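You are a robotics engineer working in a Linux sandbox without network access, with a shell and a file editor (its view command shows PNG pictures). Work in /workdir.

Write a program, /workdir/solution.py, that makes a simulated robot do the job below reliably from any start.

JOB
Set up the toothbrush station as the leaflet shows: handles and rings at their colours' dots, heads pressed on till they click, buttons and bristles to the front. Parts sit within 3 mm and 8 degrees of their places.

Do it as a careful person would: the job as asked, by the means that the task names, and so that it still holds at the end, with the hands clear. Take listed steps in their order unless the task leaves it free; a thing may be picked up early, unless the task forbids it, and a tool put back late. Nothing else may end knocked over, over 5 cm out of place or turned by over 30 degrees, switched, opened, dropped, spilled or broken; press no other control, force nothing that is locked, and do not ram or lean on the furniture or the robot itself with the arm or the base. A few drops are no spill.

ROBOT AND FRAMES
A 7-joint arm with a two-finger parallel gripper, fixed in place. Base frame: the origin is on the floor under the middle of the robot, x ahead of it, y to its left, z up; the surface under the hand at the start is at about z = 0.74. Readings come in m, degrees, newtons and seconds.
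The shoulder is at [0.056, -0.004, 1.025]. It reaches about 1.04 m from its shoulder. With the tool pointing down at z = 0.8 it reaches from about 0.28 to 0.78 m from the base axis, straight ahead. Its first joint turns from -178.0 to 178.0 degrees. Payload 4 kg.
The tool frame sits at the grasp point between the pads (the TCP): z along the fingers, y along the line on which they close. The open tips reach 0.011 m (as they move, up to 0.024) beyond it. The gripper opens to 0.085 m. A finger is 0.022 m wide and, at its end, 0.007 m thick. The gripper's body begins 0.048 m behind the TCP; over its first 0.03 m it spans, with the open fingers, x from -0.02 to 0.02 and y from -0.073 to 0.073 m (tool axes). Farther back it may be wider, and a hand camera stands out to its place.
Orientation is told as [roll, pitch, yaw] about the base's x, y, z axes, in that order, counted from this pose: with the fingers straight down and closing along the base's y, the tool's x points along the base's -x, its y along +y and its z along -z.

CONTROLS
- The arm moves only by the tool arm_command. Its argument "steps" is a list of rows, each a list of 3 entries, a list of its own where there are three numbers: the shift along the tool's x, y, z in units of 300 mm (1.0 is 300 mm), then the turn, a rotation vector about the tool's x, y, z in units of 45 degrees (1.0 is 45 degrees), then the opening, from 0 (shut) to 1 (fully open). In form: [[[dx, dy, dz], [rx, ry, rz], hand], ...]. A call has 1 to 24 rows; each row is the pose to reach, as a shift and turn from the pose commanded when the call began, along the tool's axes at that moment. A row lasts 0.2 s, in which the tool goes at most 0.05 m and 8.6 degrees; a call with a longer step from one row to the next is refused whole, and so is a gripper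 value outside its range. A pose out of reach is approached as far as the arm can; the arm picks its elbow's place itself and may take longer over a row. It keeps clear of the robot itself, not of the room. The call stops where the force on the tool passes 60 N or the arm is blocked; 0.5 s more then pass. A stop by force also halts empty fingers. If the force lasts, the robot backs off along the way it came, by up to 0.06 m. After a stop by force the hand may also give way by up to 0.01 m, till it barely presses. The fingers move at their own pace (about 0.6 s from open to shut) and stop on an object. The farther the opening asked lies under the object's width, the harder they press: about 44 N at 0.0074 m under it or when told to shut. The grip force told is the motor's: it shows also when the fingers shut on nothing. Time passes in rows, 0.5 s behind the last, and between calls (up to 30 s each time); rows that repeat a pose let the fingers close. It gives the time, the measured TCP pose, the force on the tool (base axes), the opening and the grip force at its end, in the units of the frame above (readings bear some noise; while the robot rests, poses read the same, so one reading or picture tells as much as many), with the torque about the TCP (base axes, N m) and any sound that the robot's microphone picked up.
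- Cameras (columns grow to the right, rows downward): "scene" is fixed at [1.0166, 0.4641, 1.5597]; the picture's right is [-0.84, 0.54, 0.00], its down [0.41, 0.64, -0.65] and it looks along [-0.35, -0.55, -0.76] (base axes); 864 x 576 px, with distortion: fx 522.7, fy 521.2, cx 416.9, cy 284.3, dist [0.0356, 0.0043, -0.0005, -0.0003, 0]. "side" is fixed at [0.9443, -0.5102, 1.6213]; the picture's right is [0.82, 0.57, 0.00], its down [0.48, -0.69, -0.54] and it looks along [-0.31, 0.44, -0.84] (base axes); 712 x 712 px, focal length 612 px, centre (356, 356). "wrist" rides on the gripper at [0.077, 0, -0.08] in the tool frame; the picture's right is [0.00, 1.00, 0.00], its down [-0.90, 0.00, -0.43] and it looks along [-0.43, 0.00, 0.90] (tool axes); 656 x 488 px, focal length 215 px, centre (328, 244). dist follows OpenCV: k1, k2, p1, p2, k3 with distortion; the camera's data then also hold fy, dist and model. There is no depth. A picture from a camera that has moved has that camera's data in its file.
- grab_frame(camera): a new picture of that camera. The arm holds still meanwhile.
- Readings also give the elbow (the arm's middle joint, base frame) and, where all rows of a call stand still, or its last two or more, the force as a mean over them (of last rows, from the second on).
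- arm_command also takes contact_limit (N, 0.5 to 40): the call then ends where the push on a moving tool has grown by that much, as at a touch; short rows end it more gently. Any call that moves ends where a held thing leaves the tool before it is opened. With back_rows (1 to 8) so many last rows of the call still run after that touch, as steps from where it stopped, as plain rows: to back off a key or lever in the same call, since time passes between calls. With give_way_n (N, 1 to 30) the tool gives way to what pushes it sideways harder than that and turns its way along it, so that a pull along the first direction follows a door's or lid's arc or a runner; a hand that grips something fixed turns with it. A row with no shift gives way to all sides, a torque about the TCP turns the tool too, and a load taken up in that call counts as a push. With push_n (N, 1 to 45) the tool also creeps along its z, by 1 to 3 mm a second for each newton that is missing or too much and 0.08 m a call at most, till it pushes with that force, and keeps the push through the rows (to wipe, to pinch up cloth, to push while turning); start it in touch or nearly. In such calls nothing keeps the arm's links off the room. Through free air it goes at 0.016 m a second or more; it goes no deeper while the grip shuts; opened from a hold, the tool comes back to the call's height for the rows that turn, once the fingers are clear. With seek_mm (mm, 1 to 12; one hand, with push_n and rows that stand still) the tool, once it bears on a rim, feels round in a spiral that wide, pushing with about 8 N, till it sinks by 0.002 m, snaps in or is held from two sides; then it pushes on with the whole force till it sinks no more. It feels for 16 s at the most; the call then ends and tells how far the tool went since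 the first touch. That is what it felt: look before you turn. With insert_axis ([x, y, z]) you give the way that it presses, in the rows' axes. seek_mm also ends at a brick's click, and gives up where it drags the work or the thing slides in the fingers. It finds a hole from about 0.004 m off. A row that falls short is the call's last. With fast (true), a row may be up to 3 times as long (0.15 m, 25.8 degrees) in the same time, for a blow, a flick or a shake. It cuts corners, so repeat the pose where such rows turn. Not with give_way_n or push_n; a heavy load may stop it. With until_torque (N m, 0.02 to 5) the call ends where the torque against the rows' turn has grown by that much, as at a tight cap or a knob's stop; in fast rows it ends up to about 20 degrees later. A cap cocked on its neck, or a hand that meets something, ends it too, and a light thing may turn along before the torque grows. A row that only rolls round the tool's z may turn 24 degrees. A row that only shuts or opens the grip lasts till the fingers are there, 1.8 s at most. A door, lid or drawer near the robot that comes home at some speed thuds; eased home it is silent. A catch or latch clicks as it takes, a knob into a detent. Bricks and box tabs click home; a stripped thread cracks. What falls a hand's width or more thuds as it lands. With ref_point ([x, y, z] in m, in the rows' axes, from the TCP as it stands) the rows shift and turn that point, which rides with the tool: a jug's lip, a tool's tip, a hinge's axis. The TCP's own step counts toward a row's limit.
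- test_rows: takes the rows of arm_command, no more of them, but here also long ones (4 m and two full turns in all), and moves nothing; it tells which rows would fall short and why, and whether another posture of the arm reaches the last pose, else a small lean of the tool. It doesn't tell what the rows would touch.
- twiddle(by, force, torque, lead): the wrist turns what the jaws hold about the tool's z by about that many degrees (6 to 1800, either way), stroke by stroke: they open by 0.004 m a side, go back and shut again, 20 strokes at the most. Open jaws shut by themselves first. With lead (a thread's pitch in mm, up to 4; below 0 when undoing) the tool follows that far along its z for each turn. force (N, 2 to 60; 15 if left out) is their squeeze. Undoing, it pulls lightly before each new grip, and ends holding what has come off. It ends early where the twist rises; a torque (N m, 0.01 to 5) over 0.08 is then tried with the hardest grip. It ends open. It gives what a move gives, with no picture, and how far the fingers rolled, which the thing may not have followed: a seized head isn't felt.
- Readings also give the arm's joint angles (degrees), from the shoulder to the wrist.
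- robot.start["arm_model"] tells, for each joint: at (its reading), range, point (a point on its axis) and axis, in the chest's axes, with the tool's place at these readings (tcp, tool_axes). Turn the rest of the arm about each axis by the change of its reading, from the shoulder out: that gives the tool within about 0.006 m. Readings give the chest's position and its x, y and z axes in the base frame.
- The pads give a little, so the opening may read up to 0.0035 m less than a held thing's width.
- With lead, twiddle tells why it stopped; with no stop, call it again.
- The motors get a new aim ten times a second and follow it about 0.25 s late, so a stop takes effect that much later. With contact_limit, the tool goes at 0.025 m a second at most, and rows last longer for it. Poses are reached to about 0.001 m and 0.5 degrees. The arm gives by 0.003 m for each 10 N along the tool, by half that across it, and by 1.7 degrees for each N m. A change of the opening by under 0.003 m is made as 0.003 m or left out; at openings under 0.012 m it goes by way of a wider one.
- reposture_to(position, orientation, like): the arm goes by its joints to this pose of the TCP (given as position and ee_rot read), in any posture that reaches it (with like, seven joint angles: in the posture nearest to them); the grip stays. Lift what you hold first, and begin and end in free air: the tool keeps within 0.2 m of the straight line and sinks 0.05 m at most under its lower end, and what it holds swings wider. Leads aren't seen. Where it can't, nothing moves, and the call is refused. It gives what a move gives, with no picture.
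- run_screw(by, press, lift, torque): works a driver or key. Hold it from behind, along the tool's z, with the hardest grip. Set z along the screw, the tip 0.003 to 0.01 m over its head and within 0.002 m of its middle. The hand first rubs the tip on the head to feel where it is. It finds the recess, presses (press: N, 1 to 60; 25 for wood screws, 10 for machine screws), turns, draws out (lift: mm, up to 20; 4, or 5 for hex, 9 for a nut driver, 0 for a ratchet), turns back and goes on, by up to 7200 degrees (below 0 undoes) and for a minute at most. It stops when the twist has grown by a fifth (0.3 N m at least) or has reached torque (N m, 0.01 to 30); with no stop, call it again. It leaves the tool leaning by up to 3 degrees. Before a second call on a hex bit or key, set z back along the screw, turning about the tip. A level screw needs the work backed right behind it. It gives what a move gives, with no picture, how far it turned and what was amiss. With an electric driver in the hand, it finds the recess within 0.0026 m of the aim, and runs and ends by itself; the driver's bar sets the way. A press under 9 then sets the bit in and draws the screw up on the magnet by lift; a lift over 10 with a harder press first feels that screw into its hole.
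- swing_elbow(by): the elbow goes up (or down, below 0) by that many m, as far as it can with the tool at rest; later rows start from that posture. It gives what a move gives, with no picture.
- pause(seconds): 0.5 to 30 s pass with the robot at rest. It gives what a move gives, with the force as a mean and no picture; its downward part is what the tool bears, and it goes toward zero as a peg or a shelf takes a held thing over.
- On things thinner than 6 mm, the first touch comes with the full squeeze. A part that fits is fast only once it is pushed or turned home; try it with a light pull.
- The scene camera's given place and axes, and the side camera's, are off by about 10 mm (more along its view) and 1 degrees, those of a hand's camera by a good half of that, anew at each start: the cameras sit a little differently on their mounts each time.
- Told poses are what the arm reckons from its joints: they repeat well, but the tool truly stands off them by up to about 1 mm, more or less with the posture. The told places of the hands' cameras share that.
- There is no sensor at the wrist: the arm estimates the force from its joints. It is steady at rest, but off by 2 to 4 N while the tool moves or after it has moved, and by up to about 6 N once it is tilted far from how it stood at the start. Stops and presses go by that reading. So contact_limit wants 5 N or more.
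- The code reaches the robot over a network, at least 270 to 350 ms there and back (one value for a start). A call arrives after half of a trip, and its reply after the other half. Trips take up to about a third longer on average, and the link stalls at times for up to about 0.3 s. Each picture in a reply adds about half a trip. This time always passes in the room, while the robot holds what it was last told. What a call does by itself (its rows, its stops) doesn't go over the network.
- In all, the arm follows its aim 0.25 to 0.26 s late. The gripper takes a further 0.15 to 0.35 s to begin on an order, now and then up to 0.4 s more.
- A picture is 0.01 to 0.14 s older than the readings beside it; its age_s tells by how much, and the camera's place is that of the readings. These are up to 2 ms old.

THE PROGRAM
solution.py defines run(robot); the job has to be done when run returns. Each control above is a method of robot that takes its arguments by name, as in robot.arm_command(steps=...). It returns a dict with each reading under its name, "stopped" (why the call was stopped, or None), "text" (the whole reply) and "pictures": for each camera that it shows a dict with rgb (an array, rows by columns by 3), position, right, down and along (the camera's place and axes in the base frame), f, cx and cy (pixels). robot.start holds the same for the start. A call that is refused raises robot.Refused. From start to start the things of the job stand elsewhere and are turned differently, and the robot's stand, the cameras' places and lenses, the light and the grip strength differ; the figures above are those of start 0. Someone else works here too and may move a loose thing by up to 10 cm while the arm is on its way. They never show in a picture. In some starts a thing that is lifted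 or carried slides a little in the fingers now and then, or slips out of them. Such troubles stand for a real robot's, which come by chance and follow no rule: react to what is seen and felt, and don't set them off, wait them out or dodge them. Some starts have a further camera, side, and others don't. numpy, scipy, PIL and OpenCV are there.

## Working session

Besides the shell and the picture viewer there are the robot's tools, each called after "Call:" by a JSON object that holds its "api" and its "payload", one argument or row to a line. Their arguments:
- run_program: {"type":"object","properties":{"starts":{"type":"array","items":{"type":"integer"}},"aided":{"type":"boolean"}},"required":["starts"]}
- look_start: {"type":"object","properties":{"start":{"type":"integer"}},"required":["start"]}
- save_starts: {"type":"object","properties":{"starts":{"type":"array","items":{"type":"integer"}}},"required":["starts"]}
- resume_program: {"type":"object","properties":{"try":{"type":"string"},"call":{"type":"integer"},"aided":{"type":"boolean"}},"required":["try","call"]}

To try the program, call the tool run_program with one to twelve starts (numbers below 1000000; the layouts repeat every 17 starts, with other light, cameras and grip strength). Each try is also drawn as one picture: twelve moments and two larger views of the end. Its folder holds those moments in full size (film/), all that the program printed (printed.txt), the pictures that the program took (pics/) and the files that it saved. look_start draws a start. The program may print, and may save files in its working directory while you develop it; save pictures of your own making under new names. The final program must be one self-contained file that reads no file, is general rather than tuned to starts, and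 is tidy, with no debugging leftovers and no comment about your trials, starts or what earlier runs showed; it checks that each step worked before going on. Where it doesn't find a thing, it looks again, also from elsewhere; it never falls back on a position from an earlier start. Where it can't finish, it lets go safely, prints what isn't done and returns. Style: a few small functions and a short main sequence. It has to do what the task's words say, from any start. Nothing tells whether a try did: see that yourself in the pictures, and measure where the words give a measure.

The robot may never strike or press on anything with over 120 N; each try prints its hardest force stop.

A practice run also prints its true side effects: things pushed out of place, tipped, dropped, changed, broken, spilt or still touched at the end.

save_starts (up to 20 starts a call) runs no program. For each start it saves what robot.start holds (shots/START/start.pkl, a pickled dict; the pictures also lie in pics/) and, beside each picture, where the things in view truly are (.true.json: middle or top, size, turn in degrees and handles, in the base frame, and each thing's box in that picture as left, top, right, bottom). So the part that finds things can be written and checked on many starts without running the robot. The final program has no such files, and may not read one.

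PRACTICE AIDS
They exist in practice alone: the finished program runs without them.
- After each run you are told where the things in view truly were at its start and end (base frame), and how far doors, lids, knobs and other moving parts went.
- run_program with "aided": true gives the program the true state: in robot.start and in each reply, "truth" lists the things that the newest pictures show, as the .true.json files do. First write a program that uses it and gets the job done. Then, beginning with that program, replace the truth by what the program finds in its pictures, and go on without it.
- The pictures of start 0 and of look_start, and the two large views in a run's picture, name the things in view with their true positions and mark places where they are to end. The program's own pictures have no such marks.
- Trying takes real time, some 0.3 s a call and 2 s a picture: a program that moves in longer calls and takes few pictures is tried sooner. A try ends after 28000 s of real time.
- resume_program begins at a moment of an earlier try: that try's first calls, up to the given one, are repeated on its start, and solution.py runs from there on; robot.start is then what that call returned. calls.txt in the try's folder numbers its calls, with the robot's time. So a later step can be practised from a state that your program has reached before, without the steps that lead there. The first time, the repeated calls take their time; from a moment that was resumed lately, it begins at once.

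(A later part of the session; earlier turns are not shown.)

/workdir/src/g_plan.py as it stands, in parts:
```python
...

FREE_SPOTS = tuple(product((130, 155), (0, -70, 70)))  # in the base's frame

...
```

```bash
cd /workdir && sed -i 's/product((130, 155), (0, -70, 70))/product((130, 142), (0, -70, 70))/' src/g_plan.py && dev/build.sh final && sed -n 1,560p solution.py
```

```text
1529 solution.py
"""Sets up the toothbrush station: cups, handles, rings, heads, then timer and tube.

Lengths are in mm and angles in degrees. A pose is [x, y, z, roll, pitch, yaw] in the base frame.
A part's frame stands on the middle of its foot, with z up and x to its front. The hand's frame
sits at the TCP, with z back along the fingers and x toward the wrist camera.
"""
from collections import Counter
from contextlib import suppress
from copy import copy
from dataclasses import dataclass, replace
from functools import lru_cache, reduce
from itertools import combinations, cycle, islice, permutations, product

import cv2
import numpy as np
from scipy.ndimage import gaussian_filter1d
from scipy.optimize import linear_sum_assignment
from scipy.spatial.transform import Rotation


class Trouble(Exception):
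    """A step that did not work."""


# ---------------------------------------------------------------- geometry

def matrix(pose):
    result = np.eye(4)
    result[:3, :3] = Rotation.from_euler("xyz", pose[3:], degrees=True).as_matrix()
    result[:3, 3] = pose[:3]
    return result


def pose_of(transform, near_yaw=0.0):
    angles = Rotation.from_matrix(transform[:3, :3]).as_euler("xyz", degrees=True)
    angles[2] = near_yaw + wrap(angles[2] - near_yaw)
    return np.r_[transform[:3, 3], angles]


def chain(*poses):
    """The last pose, given in the frame of the one before it, and so on, in the first one's frame."""
    return pose_of(reduce(np.matmul, map(matrix, poses)), sum(pose[5] for pose in poses))


def inverse(pose):
    return pose_of(np.linalg.inv(matrix(pose)), -pose[5])


def to_world(pose, points):
    transform = matrix(pose)
    return np.asarray(points, float) @ transform[:3, :3].T + transform[:3, 3]


def to_local(pose, points):
    transform = matrix(pose)
    return (np.asarray(points, float) - transform[:3, 3]) @ transform[:3, :3]


def wrap(angle, period=360):
    return (angle + period / 2) % period - period / 2


def upright(point, yaw=0.0):
    return np.r_[point, 0.0, 0.0, yaw]


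def spin(yaw):
    return upright([0, 0, 0], yaw)


def tipped(point, heading, tilt, turn):
    """A pose that leans by the tilt toward the heading, and is turned about its own z."""
    return chain(upright(point, heading), [0, 0, 0, 0, tilt, 0], spin(turn))


def bearing(vector):
    return np.degrees(np.arctan2(vector[1], vector[0]))


def lean(pose):
    """The angle between a pose's z and the vertical."""
    return np.degrees(np.arccos(np.clip(matrix(pose)[2, 2], -1, 1)))


def raised(pose, height):
    return pose + [0, 0, height, 0, 0, 0]


def shifted(pose, ahead, left, height):
    """The pose, moved along its heading, across it and up."""
    return pose + np.r_[to_world(spin(pose[5]), [ahead, left, height]), 0, 0, 0]


def apart(a, b):
    return float(np.hypot(a[0] - b[0], a[1] - b[1]))


def unit(vectors):
    return vectors / (np.linalg.norm(vectors, axis=-1, keepdims=True) + 1e-9)


def box_gap(points, frame, low, high):
    """The distance from each point to a box that is given in the frame."""
    local = to_local(frame, points)
    return np.linalg.norm(local - np.clip(local, low, high), axis=-1)


def ramp(values, low, high):
    return np.clip((values - low) / (high - low), 0, 1)


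def circle(centre, radius, count=32, plane=(0, 1)):
    """Points and tangents of a circle, as rows of six."""
    angles = np.linspace(0, 2 * np.pi, count, endpoint=False)
    rows = np.zeros((count, 6))
    rows[:, plane] = radius * np.c_[np.cos(angles), np.sin(angles)]
    rows[:, np.add(plane, 3)] = np.c_[-np.sin(angles), np.cos(angles)]
    rows[:, :3] += centre
    return rows


def line(start, end, count=12):
    """Points and tangents of a straight edge, as rows of six."""
    points = np.linspace(start, end, count + 2)[1:-1]
    return np.c_[points, np.tile(unit(np.subtract(end, start)), (count, 1))]


# ---------------------------------------------------------------- the station and its parts

COLOURS = ("teal", "pink", "blue", "yellow")
TABLE_HEIGHT, BASE_HEIGHT, TRAY_HEIGHT, HOLE_DEPTH = 740.0, 28.0, 8.0, 22.0
# In the base's frame: on its top, in the middle of the row of holes, with x to the front.
SLOTS, HOLE_RADIUS, DOT_AHEAD = (-84.0, -28.0, 28.0, 84.0), 19.0, 31.0
FRONT_HOLES = {"timer": (61.0, 56.0, 13.0), "tube": (61.0, -56.0, 14.0)}
BASE_BOX = (-33, -115, -BASE_HEIGHT), (87, 115, 0)
# The leaflet, an A3 sheet, leans back behind the base. Its frame is in the middle of its lower edge.
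LEAFLET_STANCE, LEAFLET_HALF_WIDTH = np.array([0, 0, -22.6, 0, -29.6, 0]), 210
LEAFLET_BOX = (-300, -213, -10), (2, 213, 302)


def stem(*heights, radius=2.0, ahead=0.0):
    return np.vstack([circle((ahead, 0, height), radius, 8)[:, :3] for height in heights])


@dataclass(eq=False)
class Shape:
    """What a kind of part looks like and how it is held."""
    profile: tuple  # (height, radius) from foot to top; where it is oval, (height, radius along x, radius along y)
    rims: tuple  # (height, radius, side): visible circles, on a face that looks up (1), down (-1) or on the wall (0)
    marks: tuple  # (colour map, wanted, points); the map "own" stands for the part's colour
    width: float = 0.0  # between the pads
    grips: tuple = ()  # heights for the fingertips, the best first
    waists: tuple = ()  # heights at which to grip it when it has fallen over
    rests: tuple = (0,)  # tilts from which it settles upright by itself
    turns: tuple = (0,)  # directions of the hand's x from the part's front
    period: float = 0.0  # turns after which it looks the same; 0 if it is round
    level: float = 0.0  # of its foot over the hole's floor, when it is home
    entry: float = HOLE_DEPTH  # how far over its home it meets what takes it
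    slack: float = 3.0  # how far over its home a light push may end

    @property
    def height(self):
        return self.profile[-1][0]


SHAPES = {
    "cup": Shape(
        profile=((0, 18.6), (36, 18.6)),
        rims=((0, 18.2, -1), (36, 18.7, 1), (35, 14.9, 1)),
        marks=(("ridge", True, circle((0, 0, 36), 16.5, 16)[:, :3]), ("ridge", False, stem(36, radius=9)),
               ("pale", True, stem(18, radius=12))),
        width=36.3, grips=(23.5,), waists=(26, 18)),
    "handle": Shape(
        profile=((0, 14.2), (105, 13.8), (120, 12.8), (135.4, 10.5), (135.5, 5), (143, 5), (143.1, 2), (162, 2)),
        rims=((0, 13.6, -1), (135.4, 10.5, 1), (135.5, 5, 0), (143, 5, 1)),
        marks=(("own", True, stem(24, radius=8)), ("own", True, stem(112, radius=8)),
               ("own", False, stem(136, radius=24))),
        width=25.4, grips=(100,), waists=(75, 100, 50), turns=tuple(range(-35, 36, 7)), period=360, level=4, entry=32),
    "ring": Shape(
        profile=((0, 10), (8, 10)),
        rims=((0, 9.8, -1), (8, 10, 1), (7.6, 5.8, 1)),
        marks=(("own", True, stem(4, 8, radius=7.5)), ("own", False, stem(4, radius=15)),
               ("own", False, stem(8, radius=1))),
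        width=20.5, grips=(1.2,), waists=(4,), rests=(0, 40, 140, 180), level=139.4, entry=27),
    "head": Shape(
        profile=((0, 7), (18, 7.2), (45, 3.4), (60, 3), (60.1, 7), (73, 7)),
        rims=((0, 6.7, -1),),
        marks=(("bristles", True, stem(66, radius=3, ahead=8)), ("pale", True, stem(8, 24)),
               ("bristles", False, stem(8, 24)), ("pale", True, stem(68, ahead=-2))),
        width=13.3, grips=(48,), waists=(14,), period=360, level=147.5, entry=19, slack=12),
    "timer": Shape(
        profile=((0, 12.3), (84, 12.3)),
        rims=((0, 12, -1), (84, 12.3, 1), (73, 12.3, 0), (12, 12.3, 0)),
        marks=(("orange", True, stem(80, radius=9)), ("orange", True, stem(4, 80, radius=11)),
               ("orange", False, stem(84, radius=18))),
        width=24.5, grips=(66, 58), waists=(45, 65)),
    "tube": Shape(
        profile=((0, 13.4), (20, 13.5), (53, 12.5, 15), (80, 9, 17.6), (103, 4.6, 19.4), (121, 1, 21.2),
                 (127.6, 1, 21.2)),
        rims=((0, 12.7, -1), (22, 13.4, 0), (37.3, 13, 0), (52.3, 12.5, 0)),
        marks=(("green", True, stem(8, radius=11)), ("green", True, stem(44, radius=11)),
               ("pale", True, stem(80, 112))),
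        width=4, grips=(112,), waists=(42, 28), turns=(90,), period=180, slack=8),
    "peg": Shape(
        profile=((0, 4), (6, 4)),
        rims=((6, 4, 1),),
        marks=(("bump", True, stem(6)), ("bump", False, stem(6, radius=8)))),
}
# A fallen ring may hide its bore, a head has to stand out on the table, and only the sand tells a timer's foot.
FALLEN_MARKS = {
    "ring": (("own", True, stem(2, 6, radius=7.5)), ("own", False, stem(4, radius=15)),
             ("own", False, stem(-7, 15, radius=7))),
    "head": (("bump", True, stem(4, 16, radius=3)), ("bump", True, stem(32, 48, 66, radius=1)),
             ("bump", False, stem(10, 44, radius=13)), ("pale", True, stem(8, 24)),
             ("bristles", True, stem(66, radius=3, ahead=8))),
    "timer": (("orange", True, stem(6, radius=7)), ("orange", True, stem(78, radius=7)),
              ("pale", False, stem(20)), ("pale", True, stem(56, 64))),
}
BRISTLE_FRAME = np.array([0, 0, 66.5, 0, 90, 0])
BRISTLE_DISC = ((-4, 5.8), (0, 6.6), (11.6, 6)), ((-4, 5.5, -1), (4.2, 6.2, 0), (11.6, 5.7, 1))
BORE = 5.9
PANEL, BUTTON = (13.5, 5.4, 49.7, 105.4), ((15.2, 0, 94.4), 3.9)
CIRCLE = np.linspace(0, 2 * np.pi, 128, endpoint=False)


@dataclass(eq=False)
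class Part:
    kind: str
    colour: str
    pose: np.ndarray
    seat: np.ndarray = None  # where it belongs, once it has been put there

    @property
    def shape(self):
        return SHAPES[self.kind]

    @property
    def name(self):
        return self.kind, self.colour

    @property
    def middle(self):
        return to_world(self.pose, [0, 0, self.shape.height / 2])

    @property
    def stands(self):
        return lean(self.pose) < 1

    def __str__(self):
        return f"{self.colour} {self.kind}".strip()


def section(profile, heights):
    """A body's radii along x and y at the heights."""
    levels, radii = [row[0] for row in profile], np.array([(row[1], row[-1]) for row in profile])
    return np.stack([np.interp(heights, levels, column) for column in radii.T], -1)


def body_outline(profile, rims, eye, top=np.inf):
    """The edges of a round or oval body, as seen from the eye, up to the given height."""
    def surface(heights, angles):
        """Points, tangents along and round the body, and how far the wall there faces the eye."""
        spoke = np.stack([np.cos(angles), np.sin(angles)], -1)
        radii, ones = section(profile, heights), np.ones(np.broadcast(heights, angles).shape)
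        points = np.dstack([radii * spoke, heights * ones])
        along = np.dstack([(section(profile, heights + 0.01) - radii) / 0.01 * spoke, ones])
        around = unit(np.dstack([radii * spoke[..., ::-1] * [-1, 1], 0 * ones]))
        return points, along, around, (unit(np.cross(around, along)) * unit(eye - points)).sum(-1)

    low, high = profile[0][0], min(profile[-1][0], top)
    points, along, _, facing = surface(np.linspace(low, high, 8 + int((high - low) / 4))[1:-1, None], CIRCLE[None])
    grazed = (facing * np.roll(facing, 1, 1) < 0) & (facing.max(1, keepdims=True) > 0.05)
    rows = [np.c_[points[grazed], along[grazed]]]
    for height, radius, side in rims:
        points, _, around, facing = (value[0] for value in surface(np.array([[height]]), CIRCLE[None, ::4]))
        scale = np.r_[[radius / section(profile, height)[0]] * 2, 1]
        shown = ((eye[2] - height) * side > 0) | ((scale[0] > 0.9) & (facing > 0))
        rows.append(np.c_[points * scale, around][shown])
    return np.vstack(rows)


def part_outline(kind, eye):
    """A part's visible edges in its own frame, as rows of points and tangents."""
    shape = SHAPES[kind]
    rows = [body_outline(shape.profile, shape.rims, eye, {"head": 56, "tube": 115}.get(kind, np.inf))]
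    if kind == "handle" and eye[0] > 0.5 * np.hypot(*eye[:2]):
        ahead, half, low, high = PANEL
        rows += [line((ahead, y, low), (ahead, y, high)) for y in (-half, half)]
        rows += [line((ahead + 0.7, -half, z), (ahead + 0.7, half, z), 4) for z in (low, high)]
        rows.append(circle(*BUTTON, 12, (1, 2)))
    if kind == "head":
        disc = body_outline(*BRISTLE_DISC, to_local(BRISTLE_FRAME, eye))
        rows.append(np.c_[to_world(BRISTLE_FRAME, disc[:, :3]), disc[:, 3:] @ matrix(BRISTLE_FRAME)[:3, :3].T])
    if kind == "ring":
        bore = circle((0, 0, 0.4), BORE, 24)
        rows.append(bore[np.hypot(*(bore[:, :2] + (eye[:2] - bore[:, :2]) * 6 / eye[2]).T) < BORE])
    if kind == "tube":
        height, thick, wide = shape.profile[-1]
        rows.append(line((-thick * np.sign(eye[0]), -wide, height), (-thick * np.sign(eye[0]), wide, height), 20))
    return np.vstack(rows)


@lru_cache(None)
def surface_points(kind):
    outlines = [part_outline(kind, eye)[:, :3] for eye in circle((0, 0, 200), 300, 5)[:, :3]]
    return np.vstack(outlines + [[0, 0, SHAPES[kind].height]])


def skin(part):
    return to_world(part.pose, surface_points(part.kind))


def resting(kind, pose):
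    """The pose, raised until the part's lowest point is at the height that its foot was given."""
    return raised(pose, pose[2] - skin(Part(kind, "", pose))[:, 2].min())


# ---------------------------------------------------------------- the hand and the arm

FULL_OPENING, WIDE_OPENING, SLIT, TAKING_PLAY, PUTTING_PLAY = 85, 60, 2, 13.0, 9.0
TOOL_TO_HAND = np.diag([1.0, -1.0, -1.0])
CAMERA_PLACE = np.array([77.0, 0.0, 80.0])
CAMERA_AXES = Rotation.from_euler("y", 25.5, degrees=True).as_matrix() @ [[0, -1, 0], [-1, 0, 0], [0, 0, -1]]
UPPER_ARM, FOREARM, HAND_LENGTH = 421.0, 314.0, 309.5
WRIST_REACH, WRIST_BEND = 712.0, (12.0, 108.0)
SHOULDER, SAFE_HEIGHT = np.array([60.0, 0.0, 1025.0]), 1190.0


def finger_pivot(opening):
    """Where a finger hinges on its inner link: (y, z) in the hand's frame."""
    out = opening / 2 + 7.5
    return np.array([out, 77.1 - np.sqrt(57.5 ** 2 - (out - 13.2) ** 2)])


def tip_height(opening):
    return finger_pivot(opening)[1] - 44.2


@lru_cache(None)
def hand_balls(opening):
    """The hand as balls (x, y, z, radius) in its own frame."""
    pivot = finger_pivot(opening)
    crank = np.arcsin(37 / 57.5) - np.arcsin((pivot[0] - 13.2) / 57.5) - 0.13
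    knuckle = np.array([30.6 + 31.8 * np.cos(crank), 83.1 - 31.8 * np.sin(crank)])
    bars = [(pivot - [3.8, 41], pivot - [3.8, 10], 3.8, 12), (pivot + [3, -29], pivot + [3, 0], 4, 12),
            (pivot + [3, -10], pivot + [18, 6.5], 6, 14), (pivot + [18, 6.5], knuckle, 6, 14),
            (pivot, (13.2, 77.1), 6, 20)]
    balls = [(x, side * y, z, radius) for start, end, radius, half in bars for side in (1, -1)
             for y, z in np.linspace(start, end, 2 + int(apart(start, end) / 7.5))
             for x in np.linspace(radius - half, half - radius, half // 4)]
    balls += [(x, y, 60 + abs(y) / 3, 12) for x in (-8, 8) for y in (-24, -8, 8, 24)]
    balls += [(0, y, 80, 21) for y in (-25, 0, 25)] + [(0, 0, z, 40) for z in (108, 135)]
    balls += [(0, 0, z, 47) for z in range(175, 320, 35)] + [(58, y, 152, 21) for y in (-30, 0, 30)]
    balls += [(-42, y, z, 12) for y in (-7, 7) for z in (84, 98, 112)] + [(84, 0, 93, 20), (58, 0, 112, 12)]
    return np.array(balls)


def fits_in_hand(points, opening):
    """Whether points, given in the hand's frame, stay clear of the palm and the fingers' inner links."""
    x, y, z = np.abs(points[:, 0]), np.abs(points[:, 1]), points[:, 2]
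    out, height = finger_pivot(opening)
    room = np.interp(z, (height, 77.1), (out, 13.2)) - 6
    return not np.any((x < 21) & (z > 46.5) | (x < 20) & (z > height - 6) & (y > room) | (x < 42) & (z > 68))


def wrist_of(pose):
    return to_world(pose, [0, 0, HAND_LENGTH]) - SHOULDER


def outward(point):
    return bearing(point[:3] - SHOULDER)


def reachable(pose):
    """Whether the arm gets there with its elbow up and room left in its joints."""
    wrist = wrist_of(pose)
    span = np.linalg.norm(wrist)
    if span > WRIST_REACH + 0.1 or abs(pose[5] - outward(pose)) > 140:
        return False
    along = (span ** 2 + UPPER_ARM ** 2 - FOREARM ** 2) / (2 * span)
    up = unit(np.array([0, 0, 1]) - wrist * wrist[2] / span ** 2)
    forearm = unit(wrist / span * along + up * np.sqrt(max(UPPER_ARM ** 2 - along ** 2, 0)) - wrist)
    axes, side = matrix(pose)[:3, :3], unit(np.cross([0, 0, 1], wrist))
    x, y, z = forearm @ axes
    twist = np.arctan2(axes[:, 2] @ side, axes[:, 2] @ np.cross(side, forearm))
    twist, bend, roll = np.degrees([twist, np.arccos(np.clip(z, -1, 1)), np.arctan2(y, -x)])
    return abs(twist) < 100 and WRIST_BEND[0] < bend < WRIST_BEND[1] and abs(roll) < 155


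def drawn_in(pose):
    """The pose, moved level toward the shoulder as far as the arm's length demands."""
    wrist = wrist_of(pose)
    excess = max(np.hypot(*wrist[:2]) - np.sqrt(WRIST_REACH ** 2 - wrist[2] ** 2), 0)
    return pose - np.r_[unit(wrist[:2]) * excess, 0, 0, 0, 0]


def between(start, end, step=45.0, turn=7.5):
    """Evenly spaced poses after start, up to end."""
    change = end - start
    count = max(np.linalg.norm(change[:3]) / step, np.abs(change[3:]).sum() / turn, 1)
    return list(np.linspace(start, end, int(np.ceil(count)) + 1)[1:])


def path(start, end, step):
    """The rows of a straight move, drawn in where the arm is too short for it."""
    corners = [drawn_in(pose) for pose in between(start, end, step)]
    return [pose for leg in zip([start] + corners, corners) for pose in between(*leg)]


class Arm:
    """Moves the hand through poses, and keeps the last readings."""

    def __init__(self, robot):
        self.robot, self.opening = robot, robot.start["grip_width"] * 1000
        self.read(robot.start, outward(np.multiply(robot.start["position"], 1000)) + robot.start["joint angles"][6])

    def read(self, reply, near_yaw):
        roll, pitch, yaw = reply["ee_rot"]
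        self.pose = np.r_[np.multiply(reply["position"], 1000), -roll, -pitch, near_yaw + wrap(yaw - 180 - near_yaw)]
        self.width, self.reply = reply["grip_width"] * 1000, reply

    def command(self, control, near_yaw, **arguments):
        try:
            self.read(control(**arguments), near_yaw)
        except self.robot.Refused as refusal:
            raise Trouble(f"the robot refuses ({refusal})") from refusal

    def is_empty(self):
        """Whether the fingers have shut on nothing."""
        return self.opening == 0 and self.width < 0.6

    def follow(self, poses, **options):
        """Runs the poses as rows; returns why the arm stopped short, or None."""
        for first in range(0, len(poses), 24):
            steps = [np.linalg.inv(matrix(self.pose)) @ matrix(pose) for pose in poses[first:first + 24]]
            rows = [[(TOOL_TO_HAND @ step[:3, 3] / 300).tolist(),
                     (TOOL_TO_HAND @ Rotation.from_matrix(step[:3, :3]).as_rotvec(degrees=True) / 45).tolist(),
                     float(np.clip(self.opening / FULL_OPENING, 0, 1))] for step in steps]
            self.command(self.robot.arm_command, poses[first + len(rows) - 1][5], steps=rows, **options)
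            if self.is_empty():
                raise Trouble("the fingers are empty")
            if self.reply["stopped"]:
                return self.reply["stopped"]
        return None

    def move(self, *corners, step=38.0):
        """Goes in straight lines from corner to corner, as far out as the arm's length allows."""
        for corner in corners:
            for _ in range(3):
                poses = path(self.pose, corner, step)
                stopped = self.follow(poses + poses[-1:])
                if stopped:
                    raise Trouble(f"the arm stopped on its way ({stopped})")
                if np.abs(self.pose - poses[-1]).max() < 4:
                    break
            else:
                raise Trouble("the arm does not get there")

    def align(self, pose):
        """Goes to a nearby pose, correcting until the readings agree with it."""
        for _ in range(5):
            self.move(pose, step=12)
            if apart(pose, self.pose) < 0.3:
                return

    def rise(self, height, step=38.0):
        self.move(raised(self.pose, height - self.pose[2]), step=step)

    def withdraw(self):
        """Goes up clear of everything, with the hand coming upright. Near its joints' limits it may fall short."""
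        with suppress(Trouble):
            self.move(upright(np.r_[self.pose[:2], SAFE_HEIGHT], self.pose[5]))
        if self.pose[2] < SAFE_HEIGHT - 70:
            raise Trouble("the hand does not get clear")

    def lower(self, height, step=5.0, force=7):
        """Goes straight down to the height, or until it pushes on something with that force."""
        self.follow(between(self.pose, raised(self.pose, height - self.pose[2]), step), contact_limit=force)

    def grip(self, opening):
        self.opening = min(opening, FULL_OPENING)
        self.follow([self.pose])

    def settle(self):
        self.command(self.robot.pause, self.pose[5], seconds=1.0)

    def unfold(self, pose):
        """Goes by the joints to the pose, into the posture with the elbow up."""
        self.command(self.robot.reposture_to, pose[5], position=(pose[:3] / 1000).tolist(),
                     orientation=[0.0, 0.0, float(wrap(pose[5] + 180))],
                     like=[float(outward(pose)), 25, 0, 65, 0, 90, 0])


# ---------------------------------------------------------------- pictures

class View:
    """A white-balanced picture with its camera's pose. Give hand and opening for the wrist camera."""

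    def __init__(self, picture, hand=None, opening=None, mount=np.zeros(6)):
        self.image = balanced(picture["rgb"])
        self.focal = np.array([picture["f"], picture.get("fy", picture["f"])])
        self.centre = np.array([picture["cx"], picture["cy"]])
        self.lens = np.r_[picture.get("dist", []), np.zeros(5)][:5]
        self.told = np.eye(4)
        self.told[:3, :3] = Rotation.from_matrix(np.c_[picture["right"], picture["down"], picture["along"]]).as_matrix()
        self.told[:3, 3] = np.multiply(picture["position"], 1000)
        self.hand, self.opening, self.maps = None, opening, {}
        if hand is not None:
            self.told[:3, :3] = self.told[:3, :3] @ CAMERA_AXES.T
            self.told[:3, 3] = hand[:3]
            self.hand = pose_of(self.told, hand[5])
        self.set_mount(mount)

    def set_mount(self, mount):
        """Mount is how far the wrist camera truly sits from its nominal place on the hand."""
        self.camera = self.told.copy()
        if self.hand is not None:
            self.camera = self.told @ matrix(mount + np.r_[CAMERA_PLACE, 0, 0, 0])
            self.camera[:3, :3] = self.camera[:3, :3] @ CAMERA_AXES
        self.eye, self.mount = self.camera[:3, 3], mount

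    def from_hand(self):
        """The same view, with the hand's frame in place of the base frame."""
        view = copy(self)
        view.told, view.hand = np.eye(4), np.zeros(6)
        view.set_mount(self.mount)
        return view

    def project(self, points):
        local = (points - self.eye) @ self.camera[:3, :3]
        flat = local[..., :2] / np.maximum(local[..., 2:], 1.0)
        if self.lens.any():
            k1, k2, p1, p2, k3 = self.lens
            r2, cross = np.minimum((flat ** 2).sum(-1, keepdims=True), 4), flat[..., :1] * flat[..., 1:]
            flat = (flat * (1 + r2 * (k1 + r2 * (k2 + r2 * k3))) + 2 * cross * [p1, p2]
                    + (r2 + 2 * flat ** 2) * [p2, p1])
        return flat * self.focal + self.centre

    def map(self, name):
        """How well each pixel fits a colour or a feature, from 0 to 255."""
        if name not in self.maps:
            fits = self.open_pixels() if name == "open" else colour_map(self.image, name)
            self.maps[name] = np.rint(255 * fits).astype("u1")
        return self.maps[name]

    def open_pixels(self):
        """The pixels that the hand does not cover."""
        rows, columns = self.image.shape[:2]
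        if self.hand is None:
            return np.ones((rows, columns))
        pixels = np.stack(np.meshgrid(np.arange(1.5, columns, 4), np.arange(1.5, rows, 4)), -1)
        rays = unit(np.dstack([(pixels - self.centre) / self.focal, np.ones(pixels.shape[:2])]))
        balls = hand_balls(round(self.opening))
        balls = balls[(balls[:, 2] < 120) & (balls[:, 0] < 50)]
        centres = (to_world(self.hand, balls[:, :3]) - self.eye) @ self.camera[:3, :3]
        grazing = np.sqrt((centres ** 2).sum(1) - (balls[:, 3] + 1) ** 2)
        return cv2.resize(np.float32([(row @ centres.T < grazing).all(1) for row in rays]), (columns, rows))

    def hide(self, points):
        """Counts the region that the points span as covered."""
```

```bash
cd /workdir && cat src/g_plan.py src/h_bench.py
```

```text
# ---------------------------------------------------------------- keeping clear, and choosing grips

FREE_SPOTS = tuple(product((130, 142), (0, -70, 70)))  # in the base's frame


def part_balls(part):
    """A part as discs (x, y, z, radius) across its axis."""
    profile = part.shape.profile
    heights = np.unique(np.r_[np.arange(0, part.shape.height, 12), [row[0] for row in profile]])
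    spots = [(0, y, height, thick) for height, (thick, wide) in zip(heights, section(profile, heights))
             for y in np.unique(np.linspace(thick - wide, wide - thick, 5))]
    spots = np.array(spots + [(5.5, 0, part.shape.height, 6.3)] * (part.kind == "head"))
    return np.c_[to_world(part.pose, spots[:, :3]), spots[:, 3]]


def carried(poses, balls):
    """Balls given in the hand's frame, at each of the hand's poses."""
    return np.array([np.c_[to_world(pose, balls[:, :3]), balls[:, 3]] for pose in poses])


def gaps_to_parts(balls, parts):
    """The least gap between each set of balls and the parts, counting all the room below a part as taken."""
    gaps = np.full(len(balls), np.inf)
    for part in parts:
        columns = part_balls(part)
        columns[:, 2] += columns[:, 3] * np.sin(np.radians(lean(part.pose)))
        spread = np.linalg.norm(columns[:, :2] - part.pose[:2], axis=1).max()
        near = np.linalg.norm(balls[..., :2] - part.pose[:2], axis=-1) - balls[..., 3] < spread + 50
        chosen = balls[near][:, None]
        aside = np.linalg.norm(chosen[..., :2] - columns[:, :2], axis=-1) - columns[:, 3]
        gap = np.hypot(np.maximum(aside, 0), np.maximum(chosen[..., 2] - columns[:, 2], 0)) - chosen[..., 3]
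        np.minimum.at(gaps, np.nonzero(near)[0], gap.min(1))
    return gaps


@dataclass
class Room:
    """What the hand has to keep clear of."""
    base: np.ndarray
    leaflet: np.ndarray
    parts: list

    def gaps(self, balls, over_base=False):
        """The least gap between each set of balls and the parts, the leaflet and, unless over it, the base."""
        boxes = [(self.leaflet, *LEAFLET_BOX)] + ([] if over_base else [(self.base, *BASE_BOX)])
        gaps = [(box_gap(balls[..., :3], *box) - balls[..., 3]).min(1) for box in boxes]
        return np.min(gaps + [gaps_to_parts(balls, self.parts)], 0)


@dataclass
class Plan:
    """How to bring a part elsewhere: the hand's poses for taking and putting it, and the fingers' width and play."""
    cost: float = np.inf
    part: Part = None
    take: np.ndarray = None
    put: np.ndarray = None
    width: float = 0.0
    play: float = TAKING_PLAY


def grip_pose(point, width, pitch, yaw):
    """The hand's pose over a point, with the lowest corner of the fingertips level with it."""
    shift = np.clip(pitch / 3, -6, 6)
    lift = (11 - abs(shift)) * abs(np.sin(np.radians(pitch)))
    turned = np.array([0, 0, lift, 0, pitch, yaw])
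    return turned + np.r_[point - matrix(turned)[:3, :3] @ [shift, 0, tip_height(width)], 0, 0, 0]


def facing_out(pose):
    """The same pose, with its yaw counted from the side that faces away from the shoulder."""
    return np.r_[pose[:5], outward(pose) + wrap(pose[5] - outward(pose))]


def best_pose(poses, opening, room, over_base=False):
    """The cheapest of the hand's poses that is in reach and clear, as (cost, pose)."""
    poses = [pose for pose in map(facing_out, poses)
             if reachable(pose) and reachable(raised(pose, 60)) and reachable(drawn_in(raised(pose, 170)))]
    if not poses:
        return np.inf, None
    gaps = room.gaps(carried(poses, hand_balls(round(opening))), over_base)
    costs = [0.012 * abs(pose[5] - outward(pose)) + 0.04 * apart(pose, drawn_in(raised(pose, 170))) for pose in poses]
    costs = np.where(gaps > 1, costs + 0.12 * np.maximum(8 - gaps, 0) ** 2, np.inf)
    return costs.min(), poses[costs.argmin()]


def plan_grip(part, seat, room):
    """The best plan for bringing a standing part to its seat."""
    def hand_at(pose, play):
        point, yaws = to_world(pose, [0, 0, height]), pose[5] + turn + np.arange(0, 360, shape.period or 10)
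        poses = [grip_pose(point, shape.width, pitch, yaw) for yaw in yaws]
        return best_pose(poses, shape.width + play, room, on_base(pose, room.base))

    shape, best = part.shape, Plan()
    for pitch, height, turn in product(sorted(range(-40, 41, 5), key=abs), shape.grips, shape.turns):
        cost = 0.1 * abs(pitch) + 0.015 * abs(turn - np.median(shape.turns)) + shape.grips.index(height)
        hand = grip_pose([0, 0, height], shape.width, pitch, turn)
        if cost < best.cost and fits_in_hand(to_local(hand, surface_points(part.kind)), shape.width):
            (take_cost, take), (put_cost, put) = hand_at(part.pose, TAKING_PLAY), hand_at(seat, PUTTING_PLAY)
            if cost + take_cost + put_cost < best.cost:
                best = Plan(cost + take_cost + put_cost, part, take, put, shape.width)
    return best


def clears_floor(hand, floor):
    """Whether all of the hand but its fingertips stays above that height."""
    balls = carried([hand], hand_balls(WIDE_OPENING)[hand_balls(WIDE_OPENING)[:, 2] > 15])[0]
    return (balls[:, 2] - balls[:, 3]).min() > floor + 10


def fallen_grips(part, room):
    """The ways to take a fallen part across its axis, as plans that have no end yet, the best first."""
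    floor, grips = skin(part)[:, 2].min(), []
    fits = (TAKING_PLAY, 9, 0), (7, 9, 2), (7, 5, 4)  # the fingers' play, their depth under the axis, and the cost
    for height, pitch, side in product(part.shape.waists, range(-70, 71, 10), (0, 180)):
        width, point = 2 * section(part.shape.profile, height).max(), to_world(part.pose, [0, 0, height])
        for play, depth, cost in fits:
            tips = np.r_[point[:2], max(point[2] - depth, floor + 2.5)]
            hand = grip_pose(tips, width, pitch, bearing(matrix(part.pose)[:3, 2]) + side)
            if clears_floor(hand, floor) and fits_in_hand(to_local(hand, skin(part)), width):
                take_cost, take = best_pose([hand], width + play, room)
                cost += take_cost + 0.0005 * pitch ** 2 + part.shape.waists.index(height)
                grips.append(Plan(cost, part, take, None, width, play))
    return sorted(grips, key=lambda grip: grip.cost)


def plan_tip(grips, goals, room):
    """The best plan for bringing a fallen part, with one of the grips, to one of the goal poses."""
    best = Plan()
    for grip in grips:
        if grip.cost < best.cost:
            puts = [chain(goal, inverse(grip.part.pose), grip.take) for goal in goals]
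            puts = [put for put in puts if abs(put[4]) < 78 and abs(put[3]) < 5 and clears_floor(put, TABLE_HEIGHT)]
            cost, put = best_pose(puts, WIDE_OPENING, room)
            if put is not None and grip.cost + cost + 0.0005 * put[4] ** 2 < best.cost:
                best = replace(grip, cost=grip.cost + cost + 0.0005 * put[4] ** 2, put=put)
    return best


def free_poses(part, tilt, room):
    """Poses of a part at that tilt on the bare table in front of the base, with room around them."""
    turn, poses = bearing(matrix(part.pose)[2, :2] * [-1, 1]), []
    for (x, y), heading in product(FREE_SPOTS, range(0, 360, 15)):
        pose = tipped([0, 0, 0], room.base[5] + heading, tilt, turn)
        pose[:3] = to_world(room.base, [x, y, -BASE_HEIGHT]) - to_world(pose, [0, 0, part.shape.height / 2]) * [1, 1, 0]
        if tilt > 0 or part.shape.period < 360 or abs(wrap(pose[5] - room.base[5])) < 100:
            poses.append(resting(part.kind, pose))
    gaps = room.gaps(np.array([part_balls(replace(part, pose=pose)) for pose in poses]))
    return [pose for pose, gap in zip(poses, gaps) if gap > 18]


def plan_standing_up(part, room):
    """A plan that stands a fallen part on the table or, failing that, lays it where it can be stood up from."""
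    def standing_up(fallen):
        goals = [pose for tilt in part.shape.rests for pose in free_poses(fallen, tilt, room)]
        return plan_tip(fallen_grips(fallen, room), goals, room)

    plan = standing_up(part)
    if plan.part is not None:
        return plan
    grips = fallen_grips(part, room)
    plans = [(plan_tip(grips, [pose], room), pose) for pose in free_poses(part, 89, room)]
    plans = sorted((entry for entry in plans if entry[0].part is not None), key=lambda entry: entry[0].cost)
    return next((plan for plan, pose in plans if standing_up(replace(part, pose=pose)).cost < plan.cost + 12), Plan())


def plan_clearing(part, room):
    """A plan that sets aside one of the loose parts that stand close to this one, the closest first."""
    def gap(other):
        return gaps_to_parts(part_balls(part)[None], [other])[0]

    loose = [other for other in room.parts if other.stands and other.seat is None and other.kind != "peg"]
    for other in sorted((other for other in loose if gap(other) < 45), key=gap):
        rest = replace(room, parts=[part] + [each for each in room.parts if each is not other])
        goals = [pose for pose in free_poses(other, 0, rest) if apart(pose, part.middle) > 100]
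        plan = plan_tip([plan_grip(other, other.pose, rest)], goals, rest)
        if plan.part is not None:
            return plan
    return Plan()


def plan_rolling(part, room):
    """A plan for wiping over a lying part's top with the shut fingers, to roll it toward the side with more room."""
    across = unit(np.cross(matrix(part.pose)[:3, 2], [0, 0, 1]))
    way = max((across, -across), key=lambda way: room.gaps(part_balls(part)[None] + np.r_[12 * way, 0])[0])
    stroke = np.r_[22 * way, 0, 0, 0]
    tops = [to_world(part.pose, [0, 0, height]) + [0, 0, section(part.shape.profile, height)[0]]
            for height in part.shape.waists]
    starts = [grip_pose(top - 5 * way, SLIT, 0, bearing(way) + turn) for top in tops for turn in (0, 90, 180, 270)]
    cost, start = best_pose([pose for pose in starts if best_pose([pose + stroke], SLIT, room)[0] < 5], SLIT, room)
    return Plan(cost, part, start, start + stroke) if cost < np.inf and 75 < lean(part.pose) < 105 else Plan()


def route(start, goal, balls, room):
    """The corners of a way that goes up, across as low as is clear, and down."""
    for height in np.arange(max(start[2], goal[2]), 1250, 15):
        over = [np.r_[pose[:2], height, pose[3:]] for pose in (start, goal)]
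        across = [drawn_in(pose) for pose in over[:1] + between(*over, 20)]
        if room.gaps(carried(across, balls)).min() > 14:
            return [end for begin, end in zip([start] + over, over + [goal]) if np.abs(end - begin).max() > 0.5]
    raise Trouble("no clear way")


# ---------------------------------------------------------------- the robot at the station

# The hand's poses in the base's frame, as (x, y, z, pitch, yaw).
BASE_LOOKS = ((0, 0, 190, 15, 80), (0, 0, 190, 0, 30), (0, 0, 190, 15, -80), (0, 0, 190, 0, -30),
              (10, 0, 100, 0, 0), (40, 0, 110, -18, 0), (20, 0, 120, 22, 0))
SURVEY_SPOTS = ((130, -150), (130, -260), (130, -400), (10, -400), (10, -260), (60, 0),
                (130, 150), (130, 260), (130, 400), (10, 400), (10, 260))
SURVEY_HEIGHT = 200.0


class Bench:
    """The arm, with what is known about the base and the parts."""

    def __init__(self, robot):
        self.robot, self.arm = robot, Arm(robot)
        self.mount, self.base, self.leaflet, self.colours = np.zeros(6), None, None, ()
        self.loose, self.placed, self.snags = [], [], []
        self.held, self.origin = None, None  # a part posed in the hand's frame, and the pose it was taken from
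        self.survey_shifts = cycle((0, 30, -30))

    def over_base(self, x, y, z, pitch=0.0, yaw=0.0):
        return drawn_in(np.r_[to_world(self.base, [x, y, z]), 0, pitch, self.base[5] + yaw])

    def balls(self):
        balls = hand_balls(round(max(self.arm.width, self.arm.opening)))
        return balls if self.held is None else np.vstack([balls, part_balls(self.held)])

    def room(self, *without):
        parts = [part for part in self.loose + self.placed + self.snags if part not in without]
        return Room(self.base, self.leaflet, parts)

    def travel(self, goal):
        self.arm.move(*route(self.arm.pose, goal, self.balls(), self.room()))

    def start_over(self):
        """Rises, and brings the arm high over the base in its working posture."""
        self.arm.withdraw()
        self.arm.unfold(self.over_base(0, 0, 400))

    def look(self, pose=None):
        if pose is not None:
            self.travel(pose)
        picture = self.robot.grab_frame(camera="wrist")["pictures"]["wrist"]
        return View(picture, self.arm.pose, self.arm.width, self.mount)


def first_views(bench):
    """Pictures in which to search for the base: those of the fixed cameras, then from the hand all around."""
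    yield from (View(picture) for camera, picture in bench.robot.start["pictures"].items() if camera != "wrist")
    for heading in (0, -45, 45, -20, 20):
        bench.arm.unfold(chain(spin(heading), upright([540, 0, SAFE_HEIGHT - 20])))
        yield bench.look()


def study_base(bench):
    """Settles the poses of base, leaflet and wrist camera from close by; returns whether that worked."""
    bench.leaflet = chain(bench.base, upright([-80, 0, 0]), LEAFLET_STANCE)
    bench.start_over()
    for height in (400, 190):
        views = [bench.look(bench.over_base(20, 0, height))]
        bench.base = find_base(views[0])
        if bench.base is None:
            return False
    views += [bench.look(bench.over_base(*spot)) for spot in BASE_LOOKS]
    bench.base, share = fit_base(views, bench.base, (0, 1, 2, 3, 4, 5, 6, 7, 8, 11), (12, 12, 8, 5, 3, 2, 1.5, 1.5))
    bench.mount, bench.colours = views[0].mount, read_dots(views, bench.base)
    bench.leaflet, leaflet_share = find_leaflet(views, bench.base)
    note("base", bench.base, bench.mount, share, bench.colours, bench.leaflet, leaflet_share)
    return share > 0.7 and leaflet_share > 0.6


def locate_base(bench):
    bench.arm.withdraw()
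    for view in first_views(bench):
        bench.base, bench.mount = find_base(view), np.zeros(6)
        with suppress(Trouble):
            if bench.base is not None and study_base(bench):
                return
        note("TROUBLE base not seen")
        bench.arm.withdraw()
    raise Trouble("the base is not found")


def survey_pose(bench, x, y):
    """The lowest pose over a spot from which to look without coming near what is already set up."""
    poses = [bench.over_base(x, y, z) for z in np.arange(SURVEY_HEIGHT, 400, 20)]
    return poses[np.argmax(bench.room().gaps(carried(poses, bench.balls())) > 20)]


def survey(bench, steps):
    """Finds the steps' parts. While one is missing, looks again from elsewhere, also for parts that have fallen."""
    def missing():
        return wanted - Counter(part.name for part in bench.loose)

    wanted = Counter(part.name for part in steps)
    bench.arm.grip(FULL_OPENING)
    for again in range(3):
        shift = next(bench.survey_shifts)
        views = [bench.look(survey_pose(bench, x + shift, y + shift)) for x, y in SURVEY_SPOTS]
        bench.loose = find_parts(views, bench.base, wanted)
        for kind, colour in missing().elements() if again else ():
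            bench.loose += find_stray(views, bench.room(), kind, colour)
        note("survey", *[f"\n   {part} {part.pose.round(1)}" for part in bench.loose])
        if not missing():
            return
        note("TROUBLE missing", missing())
    if steps[0].name in missing() and bench.origin is not None:
        bench.loose.append(replace(steps[0]))  # it may have slipped home; the next look and grip will tell
        bench.origin = None
```

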